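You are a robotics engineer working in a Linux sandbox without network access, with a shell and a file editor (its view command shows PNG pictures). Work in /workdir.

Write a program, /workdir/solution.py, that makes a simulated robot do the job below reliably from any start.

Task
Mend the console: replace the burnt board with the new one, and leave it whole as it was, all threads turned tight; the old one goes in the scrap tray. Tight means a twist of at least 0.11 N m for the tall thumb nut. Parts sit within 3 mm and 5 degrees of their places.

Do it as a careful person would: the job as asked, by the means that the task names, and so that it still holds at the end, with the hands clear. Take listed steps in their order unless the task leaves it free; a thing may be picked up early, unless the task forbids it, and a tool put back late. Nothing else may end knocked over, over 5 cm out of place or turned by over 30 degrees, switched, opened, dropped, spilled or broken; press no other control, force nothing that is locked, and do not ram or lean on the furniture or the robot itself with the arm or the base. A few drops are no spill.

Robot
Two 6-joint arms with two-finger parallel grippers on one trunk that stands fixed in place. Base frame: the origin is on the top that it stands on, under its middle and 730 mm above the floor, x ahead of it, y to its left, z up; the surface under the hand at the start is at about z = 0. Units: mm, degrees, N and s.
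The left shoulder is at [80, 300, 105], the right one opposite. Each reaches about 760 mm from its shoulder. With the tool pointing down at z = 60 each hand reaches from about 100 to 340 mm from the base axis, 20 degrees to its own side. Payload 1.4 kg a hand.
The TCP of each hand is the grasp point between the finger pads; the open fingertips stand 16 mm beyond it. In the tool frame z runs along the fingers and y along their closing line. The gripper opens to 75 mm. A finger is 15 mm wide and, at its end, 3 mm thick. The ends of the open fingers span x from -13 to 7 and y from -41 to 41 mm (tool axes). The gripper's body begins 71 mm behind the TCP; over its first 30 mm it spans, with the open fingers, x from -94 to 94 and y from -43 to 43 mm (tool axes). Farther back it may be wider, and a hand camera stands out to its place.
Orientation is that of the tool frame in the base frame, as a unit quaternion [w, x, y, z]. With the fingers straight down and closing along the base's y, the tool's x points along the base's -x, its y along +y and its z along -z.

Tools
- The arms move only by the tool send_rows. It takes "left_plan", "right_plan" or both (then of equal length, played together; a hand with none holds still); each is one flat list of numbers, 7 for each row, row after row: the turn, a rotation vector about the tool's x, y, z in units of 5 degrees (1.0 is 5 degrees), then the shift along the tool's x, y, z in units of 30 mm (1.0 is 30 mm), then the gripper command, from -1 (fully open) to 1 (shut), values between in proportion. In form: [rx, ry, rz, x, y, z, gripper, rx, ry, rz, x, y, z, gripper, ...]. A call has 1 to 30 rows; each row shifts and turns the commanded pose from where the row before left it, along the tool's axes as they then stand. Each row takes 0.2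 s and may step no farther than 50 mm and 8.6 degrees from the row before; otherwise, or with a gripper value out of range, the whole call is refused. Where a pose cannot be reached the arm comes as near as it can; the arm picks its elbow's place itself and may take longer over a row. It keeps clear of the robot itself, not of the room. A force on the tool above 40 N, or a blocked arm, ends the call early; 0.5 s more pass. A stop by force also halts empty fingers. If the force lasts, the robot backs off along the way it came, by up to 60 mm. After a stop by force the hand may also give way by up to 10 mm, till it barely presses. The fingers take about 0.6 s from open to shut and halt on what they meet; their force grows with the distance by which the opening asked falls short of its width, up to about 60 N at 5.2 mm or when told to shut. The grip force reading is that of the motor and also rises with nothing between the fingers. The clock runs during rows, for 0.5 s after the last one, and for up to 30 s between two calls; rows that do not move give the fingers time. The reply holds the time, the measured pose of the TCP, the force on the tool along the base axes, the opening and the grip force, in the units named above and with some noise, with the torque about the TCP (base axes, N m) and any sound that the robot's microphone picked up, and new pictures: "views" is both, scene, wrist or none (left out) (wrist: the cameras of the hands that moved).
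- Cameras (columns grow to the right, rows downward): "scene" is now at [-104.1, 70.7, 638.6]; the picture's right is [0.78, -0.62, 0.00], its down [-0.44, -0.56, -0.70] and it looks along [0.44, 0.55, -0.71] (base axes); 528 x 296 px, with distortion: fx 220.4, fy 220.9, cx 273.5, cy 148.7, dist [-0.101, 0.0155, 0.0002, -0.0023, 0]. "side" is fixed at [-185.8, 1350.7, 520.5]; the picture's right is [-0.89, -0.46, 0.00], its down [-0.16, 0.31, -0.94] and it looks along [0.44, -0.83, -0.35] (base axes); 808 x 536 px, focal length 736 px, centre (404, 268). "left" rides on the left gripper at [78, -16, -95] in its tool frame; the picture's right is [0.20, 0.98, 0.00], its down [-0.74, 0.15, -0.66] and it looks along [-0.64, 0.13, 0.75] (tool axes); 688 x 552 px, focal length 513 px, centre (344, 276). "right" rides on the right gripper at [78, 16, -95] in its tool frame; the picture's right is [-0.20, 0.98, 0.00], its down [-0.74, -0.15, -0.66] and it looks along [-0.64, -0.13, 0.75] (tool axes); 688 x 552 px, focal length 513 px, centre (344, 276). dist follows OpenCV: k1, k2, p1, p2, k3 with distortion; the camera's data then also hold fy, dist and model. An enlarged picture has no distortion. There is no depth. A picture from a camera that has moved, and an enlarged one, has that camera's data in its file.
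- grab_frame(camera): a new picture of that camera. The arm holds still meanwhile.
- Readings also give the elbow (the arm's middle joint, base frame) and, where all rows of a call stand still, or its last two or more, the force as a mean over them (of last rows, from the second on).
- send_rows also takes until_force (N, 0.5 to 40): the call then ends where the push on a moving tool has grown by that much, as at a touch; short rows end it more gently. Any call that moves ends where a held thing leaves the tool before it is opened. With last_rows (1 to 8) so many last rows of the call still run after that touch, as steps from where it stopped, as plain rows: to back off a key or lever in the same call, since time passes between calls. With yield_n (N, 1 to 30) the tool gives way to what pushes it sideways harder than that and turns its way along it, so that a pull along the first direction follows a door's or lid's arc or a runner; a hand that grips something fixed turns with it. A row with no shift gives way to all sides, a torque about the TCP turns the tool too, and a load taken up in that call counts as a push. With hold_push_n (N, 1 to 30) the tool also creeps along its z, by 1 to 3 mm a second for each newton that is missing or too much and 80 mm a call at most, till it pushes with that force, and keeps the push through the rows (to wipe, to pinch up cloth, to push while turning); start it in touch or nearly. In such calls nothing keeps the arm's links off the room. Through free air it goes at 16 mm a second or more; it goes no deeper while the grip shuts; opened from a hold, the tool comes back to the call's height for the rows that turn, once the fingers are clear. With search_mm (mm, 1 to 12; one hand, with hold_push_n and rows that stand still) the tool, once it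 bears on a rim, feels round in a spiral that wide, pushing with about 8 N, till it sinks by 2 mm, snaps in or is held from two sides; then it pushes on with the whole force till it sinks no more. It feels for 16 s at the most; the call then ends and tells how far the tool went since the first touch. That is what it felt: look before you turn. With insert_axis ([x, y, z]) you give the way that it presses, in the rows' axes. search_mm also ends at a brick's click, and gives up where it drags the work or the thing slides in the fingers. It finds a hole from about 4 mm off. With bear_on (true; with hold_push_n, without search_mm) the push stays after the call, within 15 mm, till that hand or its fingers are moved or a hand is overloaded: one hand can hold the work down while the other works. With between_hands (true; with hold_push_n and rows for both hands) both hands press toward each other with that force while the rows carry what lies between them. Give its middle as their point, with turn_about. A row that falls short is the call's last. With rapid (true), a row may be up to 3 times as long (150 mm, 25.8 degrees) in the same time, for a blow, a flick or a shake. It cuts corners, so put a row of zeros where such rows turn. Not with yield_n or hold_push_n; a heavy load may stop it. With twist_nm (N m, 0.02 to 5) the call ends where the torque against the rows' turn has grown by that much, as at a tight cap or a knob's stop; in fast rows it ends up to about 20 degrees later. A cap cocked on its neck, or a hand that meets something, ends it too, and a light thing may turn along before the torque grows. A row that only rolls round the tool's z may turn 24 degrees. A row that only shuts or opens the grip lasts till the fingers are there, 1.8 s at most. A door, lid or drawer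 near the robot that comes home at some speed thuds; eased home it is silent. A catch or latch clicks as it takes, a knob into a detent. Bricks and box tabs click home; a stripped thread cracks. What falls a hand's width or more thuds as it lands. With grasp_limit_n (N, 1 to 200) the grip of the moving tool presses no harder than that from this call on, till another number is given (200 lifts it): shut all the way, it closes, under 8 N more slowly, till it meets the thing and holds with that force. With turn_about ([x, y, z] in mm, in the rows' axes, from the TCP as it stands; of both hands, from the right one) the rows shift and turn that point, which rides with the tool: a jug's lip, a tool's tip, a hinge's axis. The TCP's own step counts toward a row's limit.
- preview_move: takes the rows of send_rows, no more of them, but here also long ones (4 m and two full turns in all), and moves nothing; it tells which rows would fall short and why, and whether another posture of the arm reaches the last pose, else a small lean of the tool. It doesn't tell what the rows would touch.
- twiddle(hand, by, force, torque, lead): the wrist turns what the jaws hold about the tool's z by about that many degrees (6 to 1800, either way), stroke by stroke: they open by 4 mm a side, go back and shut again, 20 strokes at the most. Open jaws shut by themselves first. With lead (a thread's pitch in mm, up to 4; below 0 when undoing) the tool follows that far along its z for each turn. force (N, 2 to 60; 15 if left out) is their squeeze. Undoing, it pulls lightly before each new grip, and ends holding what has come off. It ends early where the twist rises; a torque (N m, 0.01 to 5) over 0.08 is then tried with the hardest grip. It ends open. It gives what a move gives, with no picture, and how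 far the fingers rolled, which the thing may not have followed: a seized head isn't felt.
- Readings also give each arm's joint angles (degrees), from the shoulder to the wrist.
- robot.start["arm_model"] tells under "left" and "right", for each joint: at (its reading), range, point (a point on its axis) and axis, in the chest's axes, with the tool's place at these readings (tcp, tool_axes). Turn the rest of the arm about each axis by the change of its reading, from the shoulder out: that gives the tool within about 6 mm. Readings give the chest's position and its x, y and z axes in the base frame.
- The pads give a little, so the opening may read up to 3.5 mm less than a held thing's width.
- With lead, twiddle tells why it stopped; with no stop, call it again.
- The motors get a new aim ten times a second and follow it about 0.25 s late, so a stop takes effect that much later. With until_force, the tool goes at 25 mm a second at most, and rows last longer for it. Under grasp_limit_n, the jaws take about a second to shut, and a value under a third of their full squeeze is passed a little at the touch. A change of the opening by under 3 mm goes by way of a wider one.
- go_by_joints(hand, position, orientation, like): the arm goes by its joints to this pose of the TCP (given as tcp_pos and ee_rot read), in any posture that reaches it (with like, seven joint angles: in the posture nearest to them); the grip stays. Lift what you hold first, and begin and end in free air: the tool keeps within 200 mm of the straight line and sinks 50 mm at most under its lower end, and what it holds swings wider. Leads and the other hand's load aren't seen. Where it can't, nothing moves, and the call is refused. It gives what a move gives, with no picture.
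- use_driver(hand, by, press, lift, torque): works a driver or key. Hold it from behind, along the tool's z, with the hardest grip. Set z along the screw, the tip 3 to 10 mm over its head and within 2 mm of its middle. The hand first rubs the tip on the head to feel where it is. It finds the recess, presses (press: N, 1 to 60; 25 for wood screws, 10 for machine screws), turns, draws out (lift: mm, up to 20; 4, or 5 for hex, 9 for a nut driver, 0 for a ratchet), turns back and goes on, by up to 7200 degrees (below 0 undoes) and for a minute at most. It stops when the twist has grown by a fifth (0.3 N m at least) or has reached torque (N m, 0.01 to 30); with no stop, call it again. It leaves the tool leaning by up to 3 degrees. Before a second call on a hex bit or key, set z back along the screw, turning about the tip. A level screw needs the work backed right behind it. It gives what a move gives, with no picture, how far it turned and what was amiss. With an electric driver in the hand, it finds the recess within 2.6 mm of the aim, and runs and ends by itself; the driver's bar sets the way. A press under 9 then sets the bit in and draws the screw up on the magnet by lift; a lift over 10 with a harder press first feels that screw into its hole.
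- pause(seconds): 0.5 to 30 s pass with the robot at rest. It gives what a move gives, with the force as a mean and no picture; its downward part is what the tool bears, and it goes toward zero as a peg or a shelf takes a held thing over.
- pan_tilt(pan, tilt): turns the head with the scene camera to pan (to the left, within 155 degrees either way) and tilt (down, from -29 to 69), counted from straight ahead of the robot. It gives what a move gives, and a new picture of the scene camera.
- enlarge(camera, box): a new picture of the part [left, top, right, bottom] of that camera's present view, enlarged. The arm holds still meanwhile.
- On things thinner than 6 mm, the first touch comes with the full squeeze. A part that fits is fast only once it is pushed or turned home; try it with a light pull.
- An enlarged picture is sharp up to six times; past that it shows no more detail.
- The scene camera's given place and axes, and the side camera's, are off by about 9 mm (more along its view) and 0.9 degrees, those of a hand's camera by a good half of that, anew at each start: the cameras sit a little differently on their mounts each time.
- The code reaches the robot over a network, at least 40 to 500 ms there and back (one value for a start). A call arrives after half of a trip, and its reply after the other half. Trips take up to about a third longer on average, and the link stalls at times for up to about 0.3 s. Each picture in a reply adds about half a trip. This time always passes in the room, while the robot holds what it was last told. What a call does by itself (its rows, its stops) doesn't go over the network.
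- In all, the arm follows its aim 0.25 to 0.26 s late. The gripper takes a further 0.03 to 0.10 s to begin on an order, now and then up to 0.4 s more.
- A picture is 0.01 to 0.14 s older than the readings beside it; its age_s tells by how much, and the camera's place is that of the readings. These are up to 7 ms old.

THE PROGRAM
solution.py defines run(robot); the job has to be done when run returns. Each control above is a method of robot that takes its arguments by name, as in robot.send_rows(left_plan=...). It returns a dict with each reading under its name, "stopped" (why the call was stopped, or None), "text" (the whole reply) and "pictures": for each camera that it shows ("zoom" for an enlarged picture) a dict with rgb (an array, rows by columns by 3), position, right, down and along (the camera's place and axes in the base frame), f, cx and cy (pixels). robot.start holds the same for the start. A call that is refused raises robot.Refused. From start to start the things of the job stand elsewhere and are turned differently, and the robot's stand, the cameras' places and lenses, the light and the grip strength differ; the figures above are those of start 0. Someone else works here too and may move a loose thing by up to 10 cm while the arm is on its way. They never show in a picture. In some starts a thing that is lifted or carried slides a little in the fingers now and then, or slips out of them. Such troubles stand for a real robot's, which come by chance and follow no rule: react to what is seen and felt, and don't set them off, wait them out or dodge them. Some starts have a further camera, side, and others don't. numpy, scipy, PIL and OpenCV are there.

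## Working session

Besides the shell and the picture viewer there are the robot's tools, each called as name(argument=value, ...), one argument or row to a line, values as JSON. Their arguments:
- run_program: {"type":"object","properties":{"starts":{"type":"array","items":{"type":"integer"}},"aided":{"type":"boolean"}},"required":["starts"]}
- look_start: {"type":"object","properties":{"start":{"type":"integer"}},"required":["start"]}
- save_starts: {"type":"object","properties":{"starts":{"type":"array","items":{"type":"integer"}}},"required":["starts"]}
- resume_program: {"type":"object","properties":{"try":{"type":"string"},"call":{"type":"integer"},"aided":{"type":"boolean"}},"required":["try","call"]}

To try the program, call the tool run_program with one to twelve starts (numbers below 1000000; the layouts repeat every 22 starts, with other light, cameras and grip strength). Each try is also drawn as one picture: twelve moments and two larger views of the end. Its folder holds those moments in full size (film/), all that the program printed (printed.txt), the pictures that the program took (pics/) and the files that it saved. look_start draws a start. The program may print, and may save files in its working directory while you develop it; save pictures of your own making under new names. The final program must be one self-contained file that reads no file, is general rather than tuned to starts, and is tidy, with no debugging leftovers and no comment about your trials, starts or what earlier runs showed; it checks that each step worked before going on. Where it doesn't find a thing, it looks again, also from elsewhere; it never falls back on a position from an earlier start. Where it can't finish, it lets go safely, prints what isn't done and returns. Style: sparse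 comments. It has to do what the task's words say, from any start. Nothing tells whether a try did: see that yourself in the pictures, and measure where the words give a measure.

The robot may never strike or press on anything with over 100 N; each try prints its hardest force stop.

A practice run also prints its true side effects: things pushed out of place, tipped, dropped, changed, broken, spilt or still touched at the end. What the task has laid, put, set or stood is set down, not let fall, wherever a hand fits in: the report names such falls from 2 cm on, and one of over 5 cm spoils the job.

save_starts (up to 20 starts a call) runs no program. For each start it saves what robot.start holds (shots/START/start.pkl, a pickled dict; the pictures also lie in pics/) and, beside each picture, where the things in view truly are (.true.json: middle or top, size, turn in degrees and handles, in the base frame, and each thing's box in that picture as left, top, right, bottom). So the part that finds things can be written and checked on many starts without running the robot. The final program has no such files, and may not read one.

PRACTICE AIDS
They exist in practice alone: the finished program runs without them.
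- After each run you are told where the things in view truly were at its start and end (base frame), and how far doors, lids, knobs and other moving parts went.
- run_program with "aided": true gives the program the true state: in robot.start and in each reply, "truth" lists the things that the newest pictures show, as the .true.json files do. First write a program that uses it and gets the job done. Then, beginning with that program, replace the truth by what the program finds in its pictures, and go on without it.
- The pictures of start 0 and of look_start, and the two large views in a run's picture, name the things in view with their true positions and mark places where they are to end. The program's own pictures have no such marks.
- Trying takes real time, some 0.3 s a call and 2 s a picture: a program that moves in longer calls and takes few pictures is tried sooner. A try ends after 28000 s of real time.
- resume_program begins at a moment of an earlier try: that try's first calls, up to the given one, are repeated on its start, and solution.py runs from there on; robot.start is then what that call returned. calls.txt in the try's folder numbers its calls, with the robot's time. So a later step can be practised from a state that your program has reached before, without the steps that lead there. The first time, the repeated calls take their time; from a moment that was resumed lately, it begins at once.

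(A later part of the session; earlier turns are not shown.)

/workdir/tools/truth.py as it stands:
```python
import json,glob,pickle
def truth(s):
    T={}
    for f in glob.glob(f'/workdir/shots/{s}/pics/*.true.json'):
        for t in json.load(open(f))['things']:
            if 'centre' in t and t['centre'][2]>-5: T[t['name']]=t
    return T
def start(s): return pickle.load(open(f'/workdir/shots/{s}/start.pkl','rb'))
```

run_program(
  starts=[0],
  aided=true,
)

```text
start 0: the program ran to its end; ended at 20 s after 15 calls; force stops 0; side effects: none; picture: runs/003_start0/film.png
truly, at the start (base frame, mm): console base middle [401.0, 313.0, 21.0], turned -91.0 degrees; new board middle [389.0, 117.0, 14.0], turned -124.0 degrees; top shell middle [401.0, 313.0, 47.0], turned -91.0 degrees; game cartridge middle [425.0, 312.0, 57.0], turned -91.0 degrees; scrap tray top [267.0, 598.0, 10.0], turned -91.0 degrees; project mat middle [342.0, 361.0, 6.0], turned -91.0 degrees; orange t-shirt middle [436.0, -117.0, 32.0], its own corners (two of the hem, then the upper outer ends) [[440.0, -196.0, 1.0], [432.0, -124.0, 1.0], [534.0, -68.0, 1.0], [359.0, -172.0, 1.0]], the middle of its top edge [458.0, -33.0, 5.0], 20% lying open; console leaflet middle [625.0, 384.0, 133.0], turned -89.0 degrees; scrap tray middle [267.0, 598.0, 17.0], turned -91.0 degrees; project mat middle [395.0, 280.0, -247.0], turned -90.0 degrees
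truly, at the end (base frame, mm): console base middle [401.0, 313.0, 21.0], turned -91.0 degrees; new board middle [389.0, 117.0, 14.0], turned -124.0 degrees; top shell middle [401.0, 313.0, 47.0], turned -91.0 degrees; game cartridge middle [425.0, 312.0, 57.0], turned -91.0 degrees; scrap tray top [267.0, 598.0, 10.0], turned -91.0 degrees; scrap tray middle [267.0, 598.0, 17.0], turned -91.0 degrees; orange t-shirt middle [436.0, -117.0, 32.0], its own corners (two of the hem, then the upper outer ends) [[440.0, -196.0, 1.0], [432.0, -124.0, 1.0], [534.0, -68.0, 1.0], [359.0, -172.0, 1.0]], the middle of its top edge [458.0, -33.0, 5.0], 20% lying open; project mat middle [342.0, 361.0, 6.0], turned -91.0 degrees; project mat middle [395.0, 280.0, -247.0], turned -90.0 degrees; console leaflet middle [625.0, 384.0, 133.0], turned -89.0 degrees
force', 'left_joint angles', 'left_elbow', 'left hand out of reach, approached as far as the arm can', 'right_tcp_pos', 'right_ee_rot', 'right_ft_force', 'right_moment', 'right_finger_gap', 'right_gripper_force', 'right_joint angles', 'right_elbow', "left joints allow a turn about the tool's z of", 'chest position', 'chest axes', 'head pan, tilt', 'truth', 'pictures'])
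go [330. 300. 220.] -> [337.9, 297.1, 176.0] [-0.6 -1.5  0.6] [2.1, -1.1, 1.0] None 2.4 [0.1, 10.6, 0.0, 81.1, 86.8, 89.4, 0.7]
t: 2.4
left_tcp_pos: [337.9, 297.1, 176.0]
left_ee_rot: [0.013, -0.005, 1.0, -0.005]
left_ft_force: [2.1, -1.1, 1.0]
left_moment: [-0.02, -0.08, 0.01]
left_finger_gap: 75.0
left_gripper_force: 0.1
left_joint angles: [0.1, 10.6, 0.0, 81.1, 86.8, 89.4, 0.7]
left_elbow: [129.0, 300.0, 364.8]
right_tcp_pos: [399.4, -294.6, 126.8]
right_ee_rot: [-0.01, 0.002, 1.0, 0.006]
right_ft_force: [0.3, 0.5, 0.1]
right_moment: [-0.01, -0.02, 0.0]
right_finger_gap: 75.0
right_gripper_force: 0.0
right_joint angles: [0.5, 26.3, 0.0, 71.8, 83.0, 89.3, 0.7]
right_elbow: [196.8, -299.1, 342.0]
left joints allow a turn about the tool's z of: [120.0, -120.0]
chest position: [0.0, -0.0, 104.8]
chest axes: [[1.0, 0.0, 0.0], [0.0, 1.0, 0.0], [0.0, 0.0, 1.0]]
head pan, tilt: [51.7, 45.2]
go [330. 300. 220.] -> [320.0, 298.3, 174.9] [-0.7  2.6  0.3] [2.0, -0.3, 0.8] None 4.1 [0.0, -17.3, 0.0, 109.3, 60.6, 89.6, 0.6]
2.00 times; it has an f, cx and cy of its own
go [330. 300. 220.] -> [329.7, 298.7, 174.2] [ -0.4 -31.1   0.6] [-1.4, 0.0, -2.3] None 6.3 [-0.1, 9.0, 0.0, 83.4, 86.4, 89.4, 0.3]
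go [400. 300. 180.] -> [346.5, 298.8, 172.6] [ -0.4 -31.4   0.6] [-3.3, 0.4, -3.1] None 7.3 [-0.2, 12.6, 0.0, 79.5, 86.6, 89.4, 0.2]
go [389. 117. 180.] -> [333.4, 117.7, 165.5] [ -0.5 -27.7  -2. ] [0.8, -2.0, 2.1] None 9.6 [37.6, -0.5, 0.0, 96.9, 60.6, 105.8, 32.4]
go [389. 117.  60.] -> [393.1, 119.4, 73.1] [  0.3 -30.    1. ] [0.1, -0.2, -0.2] None 11.1 [32.2, 9.4, 0.0, 108.1, 36.8, 105.9, 29.5]
go [389. 117. 180.] -> [343.6, 112.5, 161.7] [ -1.3 -30.6  -0.5] [-0.4, 0.9, -1.1] None 13.6 [37.8, -0.8, 0.0, 99.0, 56.0, 107.0, 33.3]
go [200. 500. 180.] -> [169.7, 491.4, 66.8] [ -1.  -29.1   2.7] [0.7, -1.3, -1.7] None 17.3 [-70.9, -16.1, 0.0, 131.8, 54.4, 62.6, -65.8]
{'position': array([-78.2,  38. , 638.8]), 'right': array([ 0.4215, -0.9068,  0.    ]), 'down': array([-0.6422, -0.2985, -0.706 ]), 'along': array([ 0.6402,  0.2976, -0.7082]), 'f': 324.0, 'cx': 277.0, 'cy': 154.0, 'age_s': 0.024} (296, 528, 3)
```

```bash
cd /workdir; ls -R runs/003_start0 | head -70; head -c 3000 runs/003_start0/printed.txt; cat runs/003_start0/calls.txt | cut -c1-300
```

```text
runs/003_start0:
calls.txt
film
film.png
pics
printed.txt
solution.py

runs/003_start0/film:
00_0s.png
01_0s.png
02_6s.png
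03_6s.png
04_11s.png
05_11s.png
06_17s.png
07_17s.png
08_19s.png
09_19s.png
10_20s.png
11_20s.png

runs/003_start0/pics:
000_left.json
000_left.png
000_right.json
000_right.png
000_scene.json
000_scene.png
000_side.json
000_side.png
002_left.json
002_left.png
003_left.json
003_left.png
004_zoom.json
004_zoom.png
005_left.json
005_left.png
007_left.json
007_left.png
009_left.json
009_left.png
009_scene.json
009_scene.png
010_zoom.json
010_zoom.png
011_zoom.json
011_zoom.png
013_left.json
013_left.png
013_scene.json
013_scene.png
014_scene.json
014_scene.png
015_zoom.json
015_zoom.png
016_zoom.json
016_zoom.png
/workdir/runs/003_start0 ['.link', 'solution.py', 'printed.txt', 'pics'] ['Refused', 'start']
go [397. 294. 200.] -> [400.9, 293.2, 159.0] [-0.6 -3.   0.1] [-3.2, -0.2, -2.0] None 1.1 [0.7, 23.6, 0.0, 67.7, 85.7, 89.4, 0.9]
t: 1.1
left_tcp_pos: [400.9, 293.2, 159.0]
left_ee_rot: [0.026, -0.001, 1.0, -0.005]
left_ft_force: [-3.2, -0.2, -2.0]
left_moment: [0.01, -0.1, -0.02]
left_finger_gap: 75.0
left_gripper_force: 0.0
left_joint angles: [0.7, 23.6, 0.0, 67.7, 85.7, 89.4, 0.9]
left_elbow: [185.9, 298.0, 347.0]
left hand out of reach, approached as far as the arm can: row 2 (row 2: joint 4 at its end (1 is at the shoulder); short by 16.0 mm and 0.0 degrees)
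right_tcp_pos: [399.4, -294.6, 126.8]
right_ee_rot: [-0.01, 0.002, 1.0, 0.006]
right_ft_force: [0.7, -0.3, -0.8]
right_moment: [-0.02, 0.0, 0.02]
right_finger_gap: 75.0
right_gripper_force: 0.0
right_joint angles: [0.5, 26.3, 0.0, 71.8, 83.0, 89.3, 0.7]
right_elbow: [196.8, -299.1, 342.0]
left joints allow a turn about the tool's z of: [120.0, -120.0]
chest position: [0.0, -0.0, 104.8]
chest axes: [[1.0, 0.0, 0.0], [0.0, 1.0, 0.0], [0.0, 0.0, 1.0]]
head pan, tilt: [51.7, 45.2] dict_keys(['stopped', 'text', 't', 'left_tcp_pos', 'left_ee_rot', 'left_ft_force', 'left_moment', 'left_finger_gap', 'left_gripper_force', 'left_joint angles', 'left_elbow', 'left hand out of reach, approached as far as the arm can', 'right_tcp_pos', 'right_ee_rot', 'right_ft_force', 'right_moment', 'right_finger_gap', 'right_gripper_force', 'right_joint angles', 'right_elbow', "left joints allow a turn about the tool's z of", 'chest position', 'chest axes', 'head pan, tilt', 'truth', 'pictures'])
go [330. 300. 220.] -> [337.9, 297.1, 176.0] [-0.6 -1.5  0.6] [2.1, -1.1, 1.0] None 2.4 [0.1, 10.6, 0.0, 81.1, 86.8, 89.4, 0.7]
t: 2.4
left_tcp_pos: [337.9, 297.1, 176.0]
left_ee_rot: [0.013, -0.005, 1.0, -0.005]
left_ft_force: [2.1, -1.1, 1.0]
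left_moment: [-0.02, -0.08, 0.01]
left_finger_gap: 75.0
left_gripper_force: 0.1
left_joint angles: [0.1, 10.6, 0.0, 81.1, 86.8, 89.4, 0.7]
left_elbow: [129.0, 300.0, 364.8]
right_tcp_pos: [399.4, -294.6, 126.8]
right_ee_rot: [-0.01, 0.002, 1.0, 0.006]
right_ft_force: [0.3, 0.5, 0.1]
right_moment: [-0.01, -0.02, 0.0]
right_finger_gap: 75.0
right_gripper_force: 0.0
right_joint angles: [0.5, 26.3, 0.0, 71.8, 83.0, 89.3, 0.7]
right_elbow: [196.8, -299.1, 342.0]
left joints allow a turn about the tool's z of: [120.0, -120.0]
chest position: [0.0, -0.0, 104.8]
chest axes: [[1.0, 0.0, 0.0], [0.0, 1.0, 0.0], [0.0, 0.0, 1.0]]
head pan, tilt: [51.7, 45.2]
go [330. 300. 220.] -> [320.0, 298.3, 174.9] [-0.7  2.6  0.3] [2.0, -0.3, 0.8] None 4.1 [0.0, -17.3, 0.0, 109.3, 60.6, 89.6, 0.6]
2.00 times; it has an f, cx and cy of its own
go [330. 300. 220.] -> [329.7, 298.7, 174.2] [ -0.4 -31.1   0.6] [-1.4, 0.0, -2.3] None 6.3 [-0.1, 9.0, 0.0, 83.4, 86.4, 89.4, 0.3]
go [400. 300. 180.] -> [346.5, 298.8, 172.6] [ -0.4 -31.4   0.6] [-3.3, 0.4, -3.1] None 7.3 [-0.2, 12.6, 0.0, 79.5, 86.6, 89.4, 0.2]
go [389. 111 1.1 s send_rows
2 2.4 s send_rows
3 4.1 s send_rows
4 4.4 s enlarge
5 6.3 s send_rows
6 7.3 s send_rows
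7 9.6 s send_rows
8 11.1 s send_rows
9 11.6 s enlarge
10 11.9 s enlarge
11 13.6 s send_rows
12 17.3 s send_rows
13 19.1 s pan_tilt
14 19.4 s enlarge
15 19.7 s enlarge
```

View /workdir/runs/003_start0/film.png

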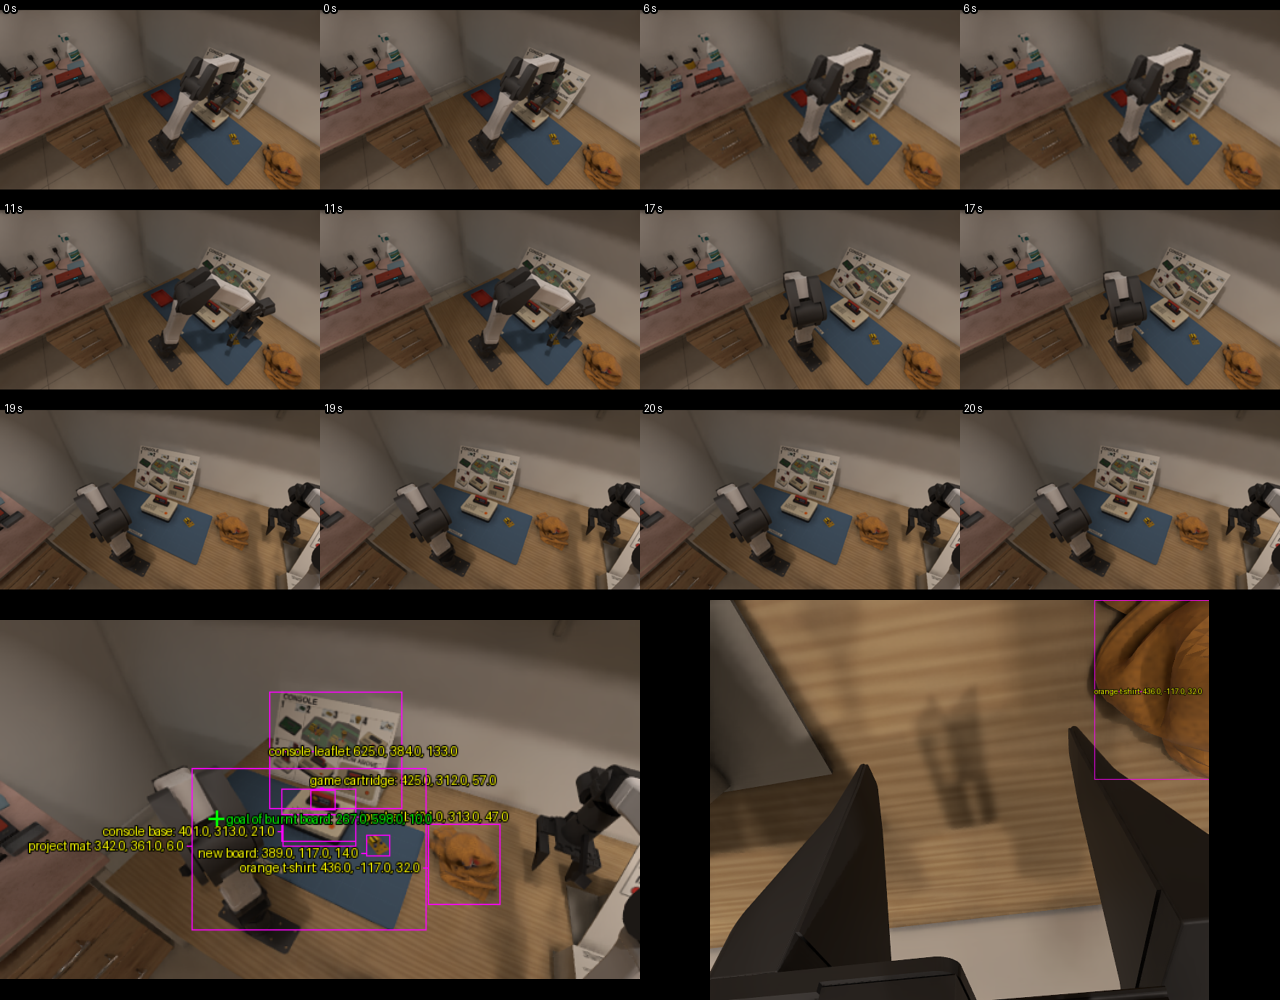

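```bash
cd /workdir; cat > tools/sheet.py <<'E'
import sys
from PIL import Image, ImageDraw
def sheet(files,out,cols=2,w=688):
    ims=[Image.open(f).convert('RGB') for f in files]
    ims=[i.resize((w,int(i.height*w/i.width)),Image.LANCZOS) for i in ims]
    h=max(i.height for i in ims); rows=(len(ims)+cols-1)//cols
    W=Image.new('RGB',(w*cols,h*rows))
    for k,(i,f) in enumerate(zip(ims,files)):
        ImageDraw.Draw(i).text((4,4),'/'.join(f.split('/')[-3:]).replace('/pics',''),fill=(255,255,0))
        W.paste(i,(w*(k%cols),h*(k//cols)))
    W.save(out)
if __name__=='__main__':
    sheet(sys.argv[4:],sys.argv[1],int(sys.argv[2]),int(sys.argv[3]))
E
P=runs/003_start0/pics; python3 tools/sheet.py view/a.png 2 688 $P/003_left.png $P/010_zoom.png $P/011_zoom.png $P/015_zoom.png; ls shots/*/pics/000_left.png | head -12 | xargs python3 tools/sheet.py view/b.png 4 344
```

```text
(no output)
```

View /workdir/view/a.png

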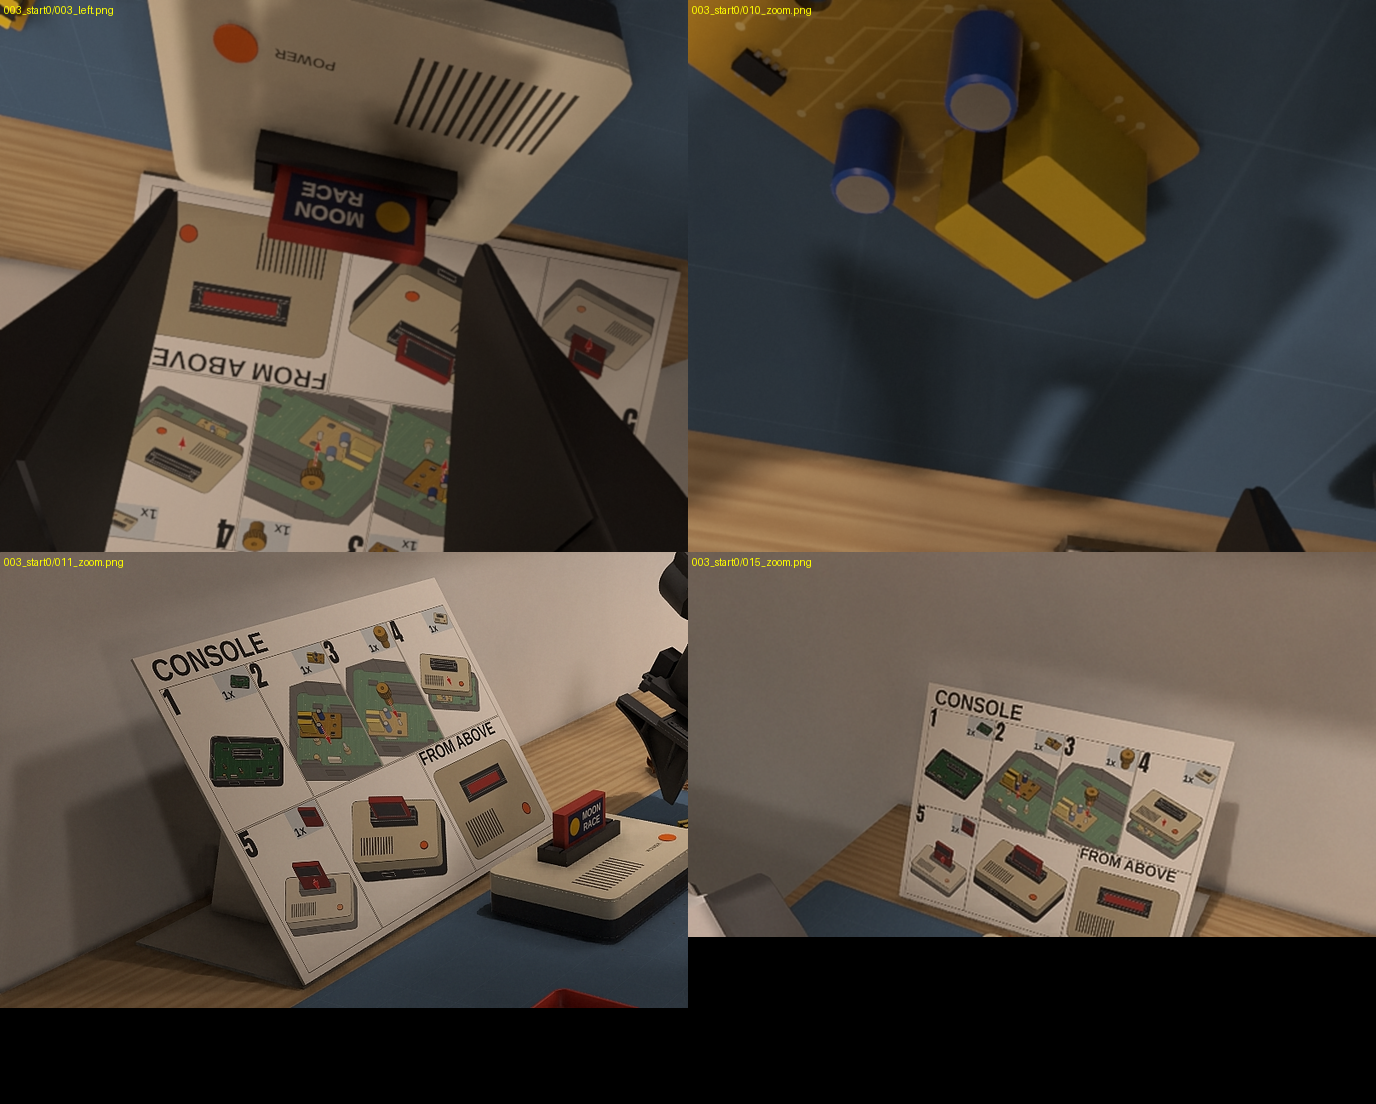

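View /workdir/view/b.png

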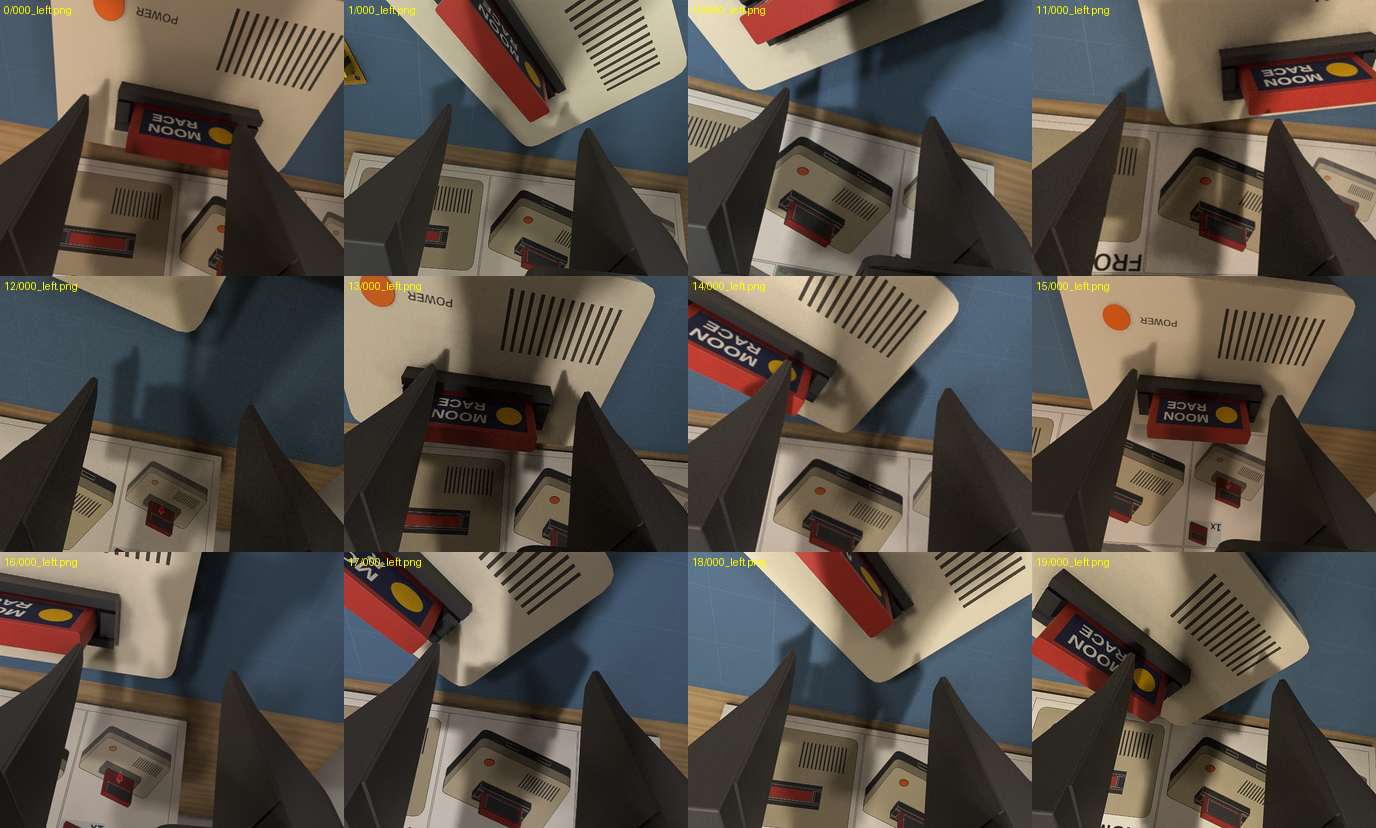

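```bash
cd /workdir; cat > tools/kin.py <<'E'
import numpy as np
from scipy.spatial.transform import Rotation as Rot
J=[0,1,3,4,5,6]
class Kin:
    def __init__(s,start,hand='left'):
        m=start['arm_model'][hand]
        s.at=np.array(m['at'])[J]; s.rng=np.array(m['range'])[J]
        c=np.array(start['chest position'])
        s.pt=np.array(m['point'])[J]+c; s.ax=np.array(m['axis'])[J]; s.ax/=np.linalg.norm(s.ax,axis=1)[:,None]
        s.T0=np.eye(4); s.T0[:3,:3]=Rot.from_matrix(np.array(m['tool_axes']).T).as_matrix(); s.T0[:3,3]=m['tcp']+c
    def fk(s,q,jac=False):
        T=np.eye(4); A=[];P=[]
        for p,a,d in zip(s.pt,s.ax,np.radians(q-s.at)):
            A.append(T[:3,:3]@a); P.append(T[:3,:3]@p+T[:3,3])
            E=np.eye(4); E[:3,:3]=Rot.from_rotvec(a*d).as_matrix(); E[:3,3]=p-E[:3,:3]@p
            T=T@E
        T=T@s.T0
        if jac: return T,np.array([np.r_[np.cross(a,T[:3,3]-p),a] for a,p in zip(A,P)]).T
        return T
    def ik(s,T,q=None):
        q=s.at.copy() if q is None else q.copy()
        for i in range(60):
            F,Jm=s.fk(q,True)
            e=np.r_[T[:3,3]-F[:3,3],200*Rot.from_matrix(T[:3,:3]@F[:3,:3].T).as_rotvec()]
            if np.linalg.norm(e)<.01: break
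            Jm[3:]*=200
            d=np.degrees(np.linalg.solve(Jm.T@Jm+25*np.eye(6),Jm.T@e)); q+=d*min(1,20/abs(d).max())
        return q,np.linalg.norm(e)
E
python3 -c "
import sys; sys.path.insert(0,'tools')
from truth import *; from kin import *
np.set_printoptions(precision=1,suppress=True,linewidth=160)
for s in range(4): print(start(s)['arm_model']['left']['point'], start(s)['chest position'], start(s)['pictures']['left']['f'], start(s)['pictures']['left']['cx'],start(s)['pictures']['left']['rgb'].shape)
k=Kin(start(0))
for q,p in [([37.6, -0.5, 96.9, 60.6, 105.8, 32.4],[333.4, 117.7, 165.5]),([-70.9, -16.1,  131.8, 54.4, 62.6, -65.8],[169.7, 491.4, 66.8]),([32.2, 9.4, 108.1, 36.8, 105.9, 29.5],[393.1, 119.4, 73.1])]: print(k.fk(np.array(q))[:3,3]-p)
for lean in [0,10,20]:
  for r in [100,140,180,220,260,300,340,380,400,420,460,500,540]:
    ok=[]
    for z in range(0,300,5):
        T=np.eye(4); T[:3,:3]=Rot.from_euler('y',-lean,degrees=True).as_matrix()@np.diag([-1,1,-1]); T[:3,3]=[60+r,300,z]
        q,e=k.ik(T)
        if e<.1 and (q>=k.rng[:,0]).all() and (q<=k.rng[:,1]).all(): ok.append(z)
    print(lean,r,(min(ok),max(ok)) if ok else None,end=' | ')
  print()
"

```

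```text
[[60.0, 300.0, -40.9], [80.0, 299.8, 0.0], [80.0, 299.8, 0.0], [186.3, 298.7, 241.7], [438.2, 296.1, 254.9], [478.6, 295.7, 181.3], [439.6, 295.8, 145.6]] [0.0, -0.0, 104.8] 513.3 344.0 (552, 688, 3)
[[60.0, 300.0, -40.9], [80.0, 299.8, 0.0], [80.0, 299.8, 0.0], [190.4, 298.8, 239.8], [442.3, 296.7, 252.4], [481.6, 296.3, 178.3], [441.9, 296.3, 143.1]] [0.0, 0.1, 104.9] 513.3 344.0 (552, 688, 3)
[[60.0, 300.0, -40.9], [80.0, 299.8, 0.0], [80.0, 299.8, 0.0], [188.5, 298.7, 240.7], [440.4, 296.2, 254.6], [480.0, 295.9, 180.6], [440.5, 295.8, 145.3]] [0.0, -0.1, 104.9] 513.3 344.0 (552, 688, 3)
[[60.0, 300.0, -40.9], [80.0, 299.7, 0.0], [80.0, 299.7, 0.0], [190.6, 298.5, 239.8], [442.8, 295.6, 242.9], [481.8, 295.1, 168.6], [442.0, 295.1, 133.6]] [0.0, -0.0, 104.9] 513.3 344.0 (552, 688, 3)
[-0.   0.3 -0.2]
[-0.1  0.3 -0.3]
[-0.3  0.2 -0.5]
0 100 (0, 145) | 0 140 (0, 165) | 0 180 (0, 175) | 0 220 (0, 175) | 0 260 (0, 175) | 0 300 (0, 165) | 0 340 (0, 150) | 0 380 (0, 125) | 0 400 (0, 110) | 0 420 (0, 90) | 0 460 (0, 30) | 0 500 None | 0 540 None | 
10 100 (0, 165) | 10 140 (0, 190) | 10 180 (0, 205) | 10 220 (0, 215) | 10 260 (0, 215) | 10 300 (0, 210) | 10 340 (0, 200) | 10 380 (0, 185) | 10 400 (0, 170) | 10 420 (0, 155) | 10 460 (0, 115) | 10 500 (0, 45) | 10 540 None | 
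20 100 (0, 190) | 20 140 (0, 220) | 20 180 (0, 240) | 20 220 (0, 250) | 20 260 (0, 260) | 20 300 (0, 255) | 20 340 (0, 250) | 20 380 (0, 235) | 20 400 (0, 225) | 20 420 (0, 215) | 20 460 (0, 185) | 20 500 (0, 135) | 20 540 (0, 55) | 
```

```bash
cd /workdir; cat > tools/base0.py <<'E'
import numpy as np, pickle
from scipy.spatial.transform import Rotation as Rot
np.set_printoptions(precision=1,suppress=True,linewidth=160)
def Rq(q): return Rot.from_quat([q[1],q[2],q[3],q[0]]).as_matrix()
DOWN=np.diag([-1.,1,-1])
def Rz(a): return Rot.from_euler('z',a,degrees=True).as_matrix()
def Ry(a): return Rot.from_euler('y',a,degrees=True).as_matrix()
def Rx(a): return Rot.from_euler('x',a,degrees=True).as_matrix()
def rv(R): return np.degrees(Rot.from_matrix(R).as_rotvec())
class A:
    def __init__(s,robot,g=-1):
        s.robot=robot; s.r=robot.start; s.g=g; s.log=[]
    @property
    def p(s): return np.array(s.r['left_tcp_pos'])
    @property
    def R(s): return Rq(s.r['left_ee_rot'])
    def rec(s,r,tag=''):
        s.r=r
        print(tag,'->',s.p,rv(s.R@DOWN.T),'F',r['left_ft_force'],'M',r['left_moment'],'gap',r['left_finger_gap'],r['left_gripper_force'],r['stopped'],r['t'],r['left_joint angles'],[(k,v) for k,v in r.items() if not(k.startswith(('left_','right_','chest','head','left joints')) or k in('t','text','stopped','truth','pictures'))])
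        s.log.append({k:v for k,v in r.items()})
        return r
    def rel(s,d,w=(0,0,0),views='none',step=30,still=0,**k):
        d=np.array(d,float); cR=s.R; w=np.radians(cR.T@np.array(w,float))
        n=int(max(1,np.ceil(np.linalg.norm(d)/step),np.ceil(np.degrees(np.linalg.norm(w))/8)))
        rows=[]
        for i in range(n):
            rows+=list(np.degrees(w)/n/5)+list(cR.T@d/n/30)+[s.g]
            cR=cR@Rot.from_rotvec(w/n).as_matrix()
        rows+=([0]*6+[s.g])*still
        return s.rec(s.robot.send_rows(left_plan=[float(x) for x in rows],views=views,**k),f'rel {d}')
    def go(s,p,R=None,**k):
        return s.rel(np.array(p)-s.p,(0,0,0) if R is None else rv(R@s.R.T),**k)
    def grip(s,gap,**k):
        s.g=1-2*gap/75
        return s.rel([0,0,0],**k)
    def save(s): pickle.dump(s.log,open('log.pkl','wb'))
E
cp tools/base0.py solution.py; cat >> solution.py <<'E'
def run(robot):
    a=A(robot)
    a.go([380,310,135],DOWN)
    for ax in range(3):
        for d in [1,1,1,1,1,-1,-1,-1,-1,-1,-1,-1,-1,1,1,1]:
            a.rel(np.eye(3)[ax]*d)
    a.rel([0,0,0],still=5)
    a.go([425,312,128],Rz(89)@DOWN,views='wrist')
    a.go([425,312,128],Rz(89)@DOWN,views='wrist')
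    a.grip(40,views='wrist')
    a.go([425,312,90],step=10,views='wrist')
    robot.enlarge(camera='side',box=[260,150,500,350])
    a.save()
E
```

```text
(no output)
```

run_program(
  starts=[0],
  aided=true,
)

```text
start 0: the program ran to its end; ended at 55 s after 55 calls; force stops 0; side effects: none; picture: runs/004_start0/film.png
truly, at the start (base frame, mm): console base middle [401.0, 313.0, 21.0], turned -91.0 degrees; new board middle [389.0, 117.0, 14.0], turned -124.0 degrees; top shell middle [401.0, 313.0, 47.0], turned -91.0 degrees; game cartridge middle [425.0, 312.0, 57.0], turned -91.0 degrees; scrap tray top [267.0, 598.0, 10.0], turned -91.0 degrees; project mat middle [342.0, 361.0, 6.0], turned -91.0 degrees; orange t-shirt middle [436.0, -117.0, 32.0], its own corners (two of the hem, then the upper outer ends) [[440.0, -196.0, 1.0], [432.0, -124.0, 1.0], [534.0, -68.0, 1.0], [359.0, -172.0, 1.0]], the middle of its top edge [458.0, -33.0, 5.0], 20% lying open; console leaflet middle [625.0, 384.0, 133.0], turned -89.0 degrees; scrap tray middle [267.0, 598.0, 17.0], turned -91.0 degrees; project mat middle [395.0, 280.0, -247.0], turned -90.0 degrees
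truly, at the end (base frame, mm): console base middle [401.0, 313.0, 21.0], turned -91.0 degrees; new board middle [389.0, 117.0, 14.0], turned -124.0 degrees; top shell middle [401.0, 313.0, 47.0], turned -91.0 degrees; game cartridge middle [425.0, 312.0, 57.0], turned -91.0 degrees; scrap tray top [267.0, 598.0, 10.0], turned -91.0 degrees; project mat middle [342.0, 361.0, 6.0], turned -91.0 degrees; orange t-shirt middle [436.0, -117.0, 32.0], its own corners (two of the hem, then the upper outer ends) [[440.0, -196.0, 1.0], [432.0, -124.0, 1.0], [534.0, -68.0, 1.0], [359.0, -172.0, 1.0]], the middle of its top edge [458.0, -33.0, 5.0], 20% lying open; console leaflet middle [625.0, 384.0, 133.0], turned -89.0 degrees; scrap tray middle [267.0, 598.0, 17.0], turned -91.0 degrees; project mat middle [395.0, 280.0, -247.0], turned -90.0 degrees
 []
rel [-0. -0. -1.] -> [379.1 309.  131.8] [-0.5  1.  -0.1] F [-0.2, 1.1, -0.8] M [0.0, -0.02, -0.02] gap 75.0 0.0 None 37.0 [-1.6, 21.4, 0.0, 77.8, 81.9, 89.6, -1.7] []
rel [-0. -0. -1.] -> [379.3 308.9 131.8] [-0.5  1.  -0.1] F [0.8, 0.8, -0.8] M [-0.01, -0.02, -0.04] gap 75.0 0.1 None 37.9 [-1.6, 21.4, 0.0, 77.7, 81.9, 89.6, -1.7] []
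rel [-0. -0. -1.] -> [379.4 308.9 131.8] [-0.5  1.  -0.1] F [0.7, 0.5, 0.2] M [-0.01, 0.0, -0.01] gap 75.0 0.1 None 38.8 [-1.6, 21.4, 0.0, 77.7, 81.8, 89.6, -1.7] []
rel [-0. -0. -1.] -> [379.6 308.9 131.7] [-0.5  0.9 -0.1] F [1.0, 0.2, 0.7] M [-0.06, 0.04, 0.01] gap 75.0 0.2 None 39.8 [-1.6, 21.4, 0.0, 77.7, 81.8, 89.6, -1.7] []
rel [-0. -0. -1.] -> [379.9 309.  131.7] [-0.5  0.9 -0.1] F [1.3, 1.2, 0.0] M [-0.04, 0.02, 0.0] gap 75.0 0.1 None 40.7 [-1.6, 21.4, 0.0, 77.8, 81.7, 89.6, -1.7] []
rel [-0. -0. -1.] -> [379.9 309.  131.7] [-0.5  0.9 -0.1] F [1.3, -0.9, 0.1] M [0.0, 0.04, 0.01] gap 75.0 0.0 None 41.6 [-1.6, 21.4, 0.0, 77.8, 81.7, 89.6, -1.7] []
rel [-0. -0. -1.] -> [380.3 309.3 131.5] [-0.3  0.8 -0.1] F [2.4, 0.2, 0.7] M [0.01, 0.08, -0.02] gap 75.0 0.0 None 42.6 [-1.6, 21.4, 0.0, 77.8, 81.6, 89.6, -1.7] []
rel [0. 0. 1.] -> [380.  309.2 130.1] [-0.5  0.9 -0.1] F [3.0, -0.4, 1.3] M [0.0, 0.01, -0.03] gap 75.0 0.2 None 43.5 [-1.6, 21.4, 0.0, 78.1, 81.4, 89.6, -1.7] []
rel [0. 0. 1.] -> [379.8 309.4 130.1] [-0.5  0.9 -0.1] F [0.9, 0.3, 1.2] M [-0.05, 0.01, 0.01] gap 75.0 0.1 None 44.5 [-1.6, 21.4, 0.0, 78.1, 81.5, 89.6, -1.7] []
rel [0. 0. 1.] -> [379.6 309.3 130.2] [-0.5  1.  -0.1] F [0.0, -0.7, -0.7] M [-0.01, -0.05, 0.03] gap 75.0 0.1 None 45.4 [-1.6, 21.3, 0.0, 78.1, 81.5, 89.6, -1.7] []
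rel [0. 0. 0.] -> [379.6 309.3 130.3] [-0.5  0.9 -0.1] F [-0.5, -0.8, -0.6] M [0.0, -0.01, 0.01] gap 75.0 0.1 None 47.3 [-1.6, 21.3, 0.0, 78.1, 81.5, 89.6, -1.7] []
rel [45.4  2.7 -2.3] -> [424.7 309.4 133.5] [-0.4 -0.3 85.7] F [2.8, 0.1, 1.3] M [-0.02, 0.06, -0.02] gap 75.0 0.1 None 50.4 [-8.3, 22.0, 0.0, 76.3, 81.3, 89.8, 77.4] []
rel [ 0.3  2.6 -5.5] -> [425.1 312.1 126.7] [ 0.1  0.5 90.8] F [2.3, 0.1, 1.0] M [-0.04, 0.04, -0.05] gap 75.0 0.0 None 51.5 [-8.8, 22.0, 0.0, 77.9, 80.5, 89.8, 82.0] []
rel [0. 0. 0.] -> [426.3 312.5 126. ] [ 0.3  0.4 91.8] F [2.5, 0.8, 2.0] M [-0.07, 0.0, -0.01] gap 39.9 0.0 None 52.7 [-8.9, 22.0, 0.0, 78.0, 80.4, 89.9, 82.9] []
rel [ -1.3  -0.5 -36. ] -> [423.  312.4  88.5] [ 0.6  1.  91.8] F [2.7, 0.4, 0.3] M [0.0, 0.01, -0.05] gap 39.9 0.1 None 54.4 [-8.9, 22.1, 0.0, 86.4, 72.6, 89.9, 82.9] []
```

```bash
cd /workdir; cut -c1-75 runs/004_start0/printed.txt | head -42; P=runs/004_start0/pics; ls $P | tr '\n' ' '; python3 tools/sheet.py view/a.png 2 688 $(ls $P/*.png | tail -4)
```

```text
rel [-17.3  15.9  15.9] -> [389.  305.5 127.8] [-0.5 -0.5  0.7] F [3.2, -0.
rel [1. 0. 0.] -> [385.  306.4 129.9] [-0.5  0.1  0.1] F [2.1, -0.9, -0.2] 
rel [1. 0. 0.] -> [384.4 306.6 129.6] [-0.5  0.2  0.1] F [0.4, 0.3, 0.7] M 
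rel [1. 0. 0.] -> [383.5 306.8 129.8] [-0.5  0.5  0. ] F [-0.2, -0.7, -0.8]
rel [1. 0. 0.] -> [383.1 306.9 129.8] [-0.5  0.5  0. ] F [-1.3, 0.3, -1.4] 
rel [1. 0. 0.] -> [382.8 307.  130.3] [-0.5  0.6  0.1] F [-2.1, -0.7, -1.8]
rel [-1. -0. -0.] -> [382.9 306.9 130.5] [-0.5  0.5  0.1] F [-1.1, 0.1, -1.
rel [-1. -0. -0.] -> [383.  307.  130.6] [-0.5  0.5  0.1] F [-1.0, -0.3, -1
rel [-1. -0. -0.] -> [383.1 307.1 130.8] [-0.5  0.5  0.1] F [1.3, 0.1, 0.0]
rel [-1. -0. -0.] -> [383.2 307.  131. ] [-0.5  0.5  0.1] F [2.4, -0.7, 0.4
rel [-1. -0. -0.] -> [383.2 307.1 131. ] [-0.6  0.5  0.1] F [2.6, -0.7, 0.9
rel [-1. -0. -0.] -> [383.2 307.1 131.1] [-0.6  0.5  0. ] F [3.4, -0.3, 0.9
rel [-1. -0. -0.] -> [381.6 307.1 129.8] [-0.5  0.8  0.1] F [4.2, 0.1, -0.2
rel [-1. -0. -0.] -> [381.3 307.1 130.3] [-0.5  0.7  0.1] F [3.8, -0.7, 2.1
rel [1. 0. 0.] -> [381.2 307.2 130.3] [-0.5  0.7  0.1] F [2.6, -0.2, 0.9] M
rel [1. 0. 0.] -> [381.2 307.2 130.2] [-0.5  0.7  0.1] F [3.3, -0.6, 0.9] M
rel [1. 0. 0.] -> [381.1 307.3 130.1] [-0.5  0.8  0.1] F [1.4, -0.8, 0.4] M
rel [0. 1. 0.] -> [380.8 307.2 130.2] [-0.5  0.8  0.1] F [1.7, -0.4, 0.0] M
rel [0. 1. 0.] -> [380.9 308.3 130.2] [-0.5  0.8  0.1] F [0.5, 0.2, 0.4] M 
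rel [0. 1. 0.] -> [381.  309.7 130.4] [-0.5  0.8  0.1] F [1.3, -0.9, 0.0] M
rel [0. 1. 0.] -> [381.  310.1 130.4] [-0.5  0.7  0.1] F [1.7, -0.3, 0.1] M
rel [0. 1. 0.] -> [380.9 310.9 130.2] [-0.5  0.7  0.1] F [2.5, 0.4, -0.7] M
rel [-0. -1. -0.] -> [380.9 310.9 130.2] [-0.5  0.7  0.1] F [1.3, -0.6, 0.1
rel [-0. -1. -0.] -> [380.7 310.7 130.3] [-0.6  0.8  0.1] F [0.4, -0.2, -0.
rel [-0. -1. -0.] -> [380.9 310.6 130.3] [-0.5  0.7  0.1] F [2.0, -1.0, 1.0
rel [-0. -1. -0.] -> [381.1 309.7 130.4] [-0.5  0.7  0. ] F [1.0, 0.0, -0.2
rel [-0. -1. -0.] -> [381.  309.3 130.5] [-0.5  0.8 -0.1] F [1.1, -0.8, -0.
rel [-0. -1. -0.] -> [380.9 309.  130.5] [-0.5  0.7 -0.1] F [2.1, 0.2, -0.2
rel [-0. -1. -0.] -> [380.7 308.8 130.5] [-0.5  0.8 -0.2] F [-0.1, 0.4, -1.
rel [-0. -1. -0.] -> [380.7 308.7 130.6] [-0.5  0.8 -0.2] F [1.0, 0.4, -0.2
rel [0. 1. 0.] -> [380.8 308.7 130.6] [-0.5  0.7 -0.2] F [0.8, 0.6, 0.1] M 
rel [0. 1. 0.] -> [380.9 308.9 130.6] [-0.5  0.7 -0.2] F [2.2, -1.1, -0.1] 
rel [0. 1. 0.] -> [380.7 309.  130.7] [-0.5  0.7 -0.1] F [0.3, 1.0, -1.4] M
rel [0. 0. 1.] -> [380.7 309.  130.7] [-0.5  0.7 -0.2] F [0.9, -0.3, -0.8] 
rel [0. 0. 1.] -> [380.6 309.4 130.8] [-0.5  0.7 -0.1] F [-0.7, 0.2, -0.4] 
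rel [0. 0. 1.] -> [380.4 309.  131.1] [-0.5  0.8 -0.1] F [-0.4, -0.1, -1.1]
rel [0. 0. 1.] -> [379.1 309.2 131.4] [-0.5  1.1 -0.1] F [-1.2, 0.6, -1.0] 
rel [0. 0. 1.] -> [378.8 309.2 131.6] [-0.5  1.1 -0.1] F [-0.9, 0.4, -2.4] 
rel [-0. -0. -1.] -> [378.9 309.2 131.7] [-0.5  1.1 -0.1] F [-0.7, 0.0, -1.
rel [-0. -0. -1.] -> [379.1 309.  131.8] [-0.5  1.  -0.1] F [-0.2, 1.1, -0.
rel [-0. -0. -1.] -> [379.3 308.9 131.8] [-0.5  1.  -0.1] F [0.8, 0.8, -0.8
rel [-0. -0. -1.] -> [379.4 308.9 131.8] [-0.5  1.  -0.1] F [0.7, 0.5, 0.2]
000_left.json 000_left.png 000_right.json 000_right.png 000_scene.json 000_scene.png 000_side.json 000_side.png 059_left.json 059_left.png 061_left.json 061_left.png 062_left.json 062_left.png 063_left.json 063_left.png 064_zoom.json 064_zoom.png 
```

View /workdir/view/a.png

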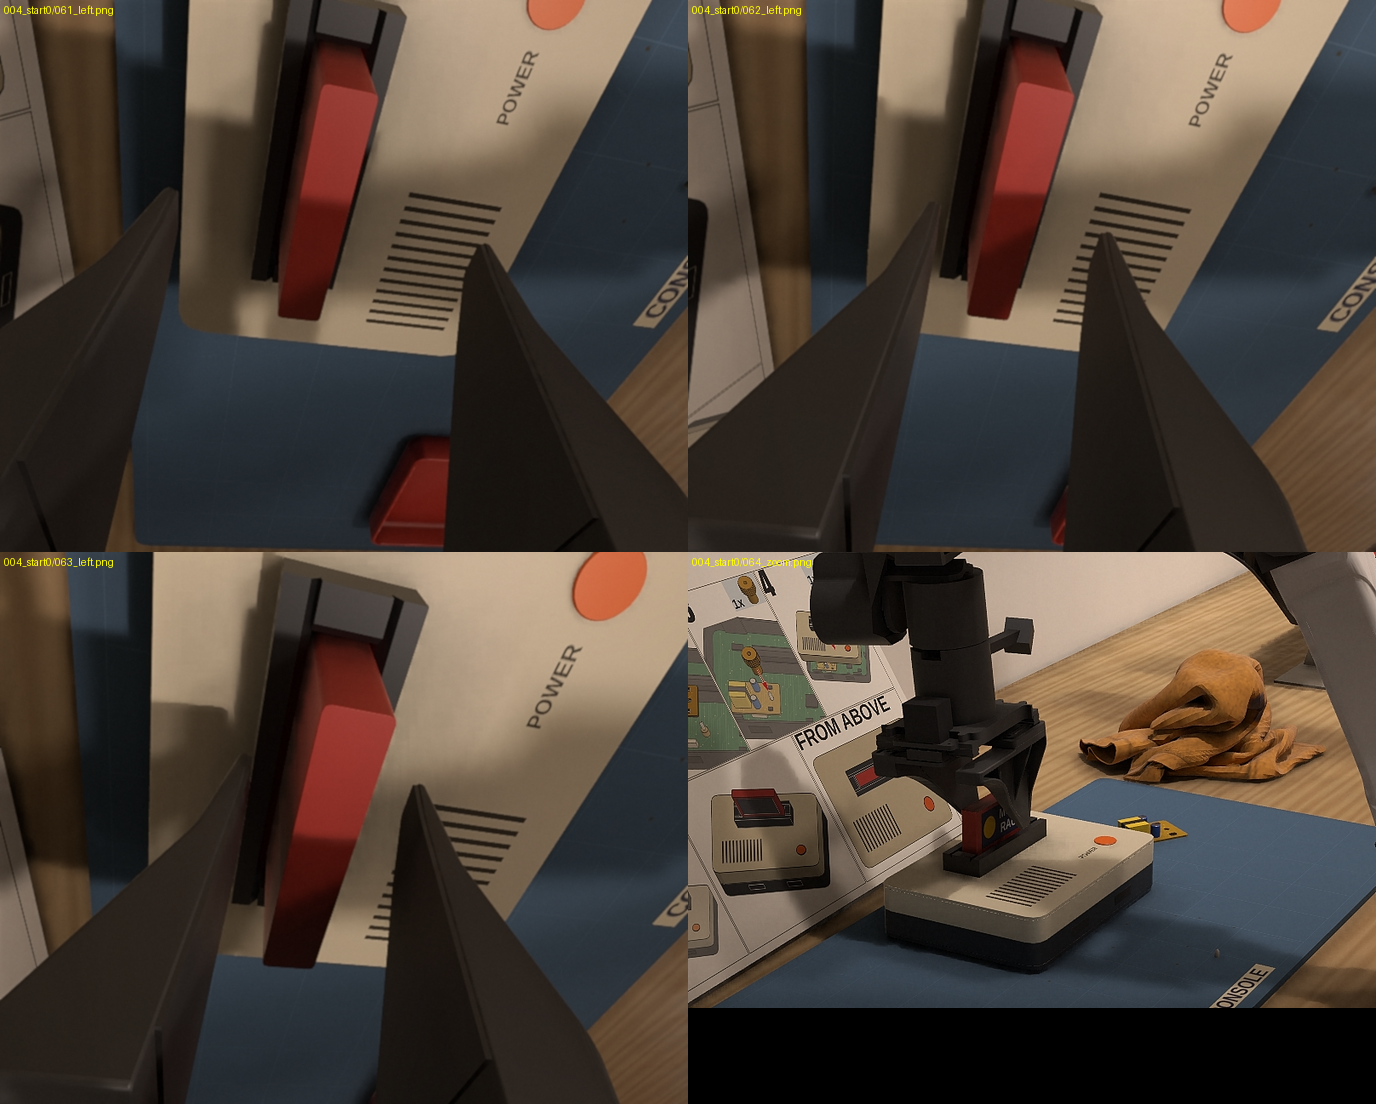

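```bash
cd /workdir; cp tools/base0.py solution.py; cat >> solution.py <<'E'
def tr(a,*names):
    for t in a.r['truth']:
        if not names or t['name'] in names: print('   ',{k:v for k,v in t.items() if k!='box'})
def run(robot):
    a=A(robot)
    a.go([400,300,140],DOWN)
    R=Rz(89)@DOWN
    a.go([425,312,128],R,still=3)
    a.grip(40)
    a.go([425,312,86],R,step=10,still=3)
    a.grip(0,still=5,views='wrist',grasp_limit_n=40)
    for i in range(4): a.rel([0,0,4],still=1)
    a.go([425,312,146],Ry(-4)@R,step=6,views='wrist')
    robot.enlarge(camera='side',box=[260,150,500,350])
    a.go([400,460,140],R)
    a.go([400,460,95],R,still=3)
    a.rel([0,0,-30],step=3,until_force=6,views='wrist')
    a.grip(45,still=2,views='both'); tr(a,'game cartridge')
    a.go([400,460,130],R)
    a.go([425,312,120],R,views='wrist')
    a.grip(55)
    a.go([425,312,72],R,step=10,still=3,views='wrist')
    a.grip(0,still=5,views='wrist',grasp_limit_n=200)
    robot.enlarge(camera='side',box=[260,150,500,350])
    for i in range(4): a.rel([0,0,4],still=1)
    a.go([425,312,135],R,step=6,views='wrist')
    robot.enlarge(camera='side',box=[260,150,500,350])
    a.go([260,190,135],R,step=20)
    a.go([260,150,70],R,step=20,still=3)
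    a.rel([0,0,-36],step=3,until_force=8,views='wrist')
    a.grip(75,still=2,views='both'); tr(a)
    a.go([260,150,130],R)
    a.go([400,313,110],Ry(15)@DOWN,views='both'); 
    robot.enlarge(camera='side',box=[300,250,450,350])
    a.go([400,313,140],R,views='wrist')
    a.save()
E
```

```text
(no output)
```

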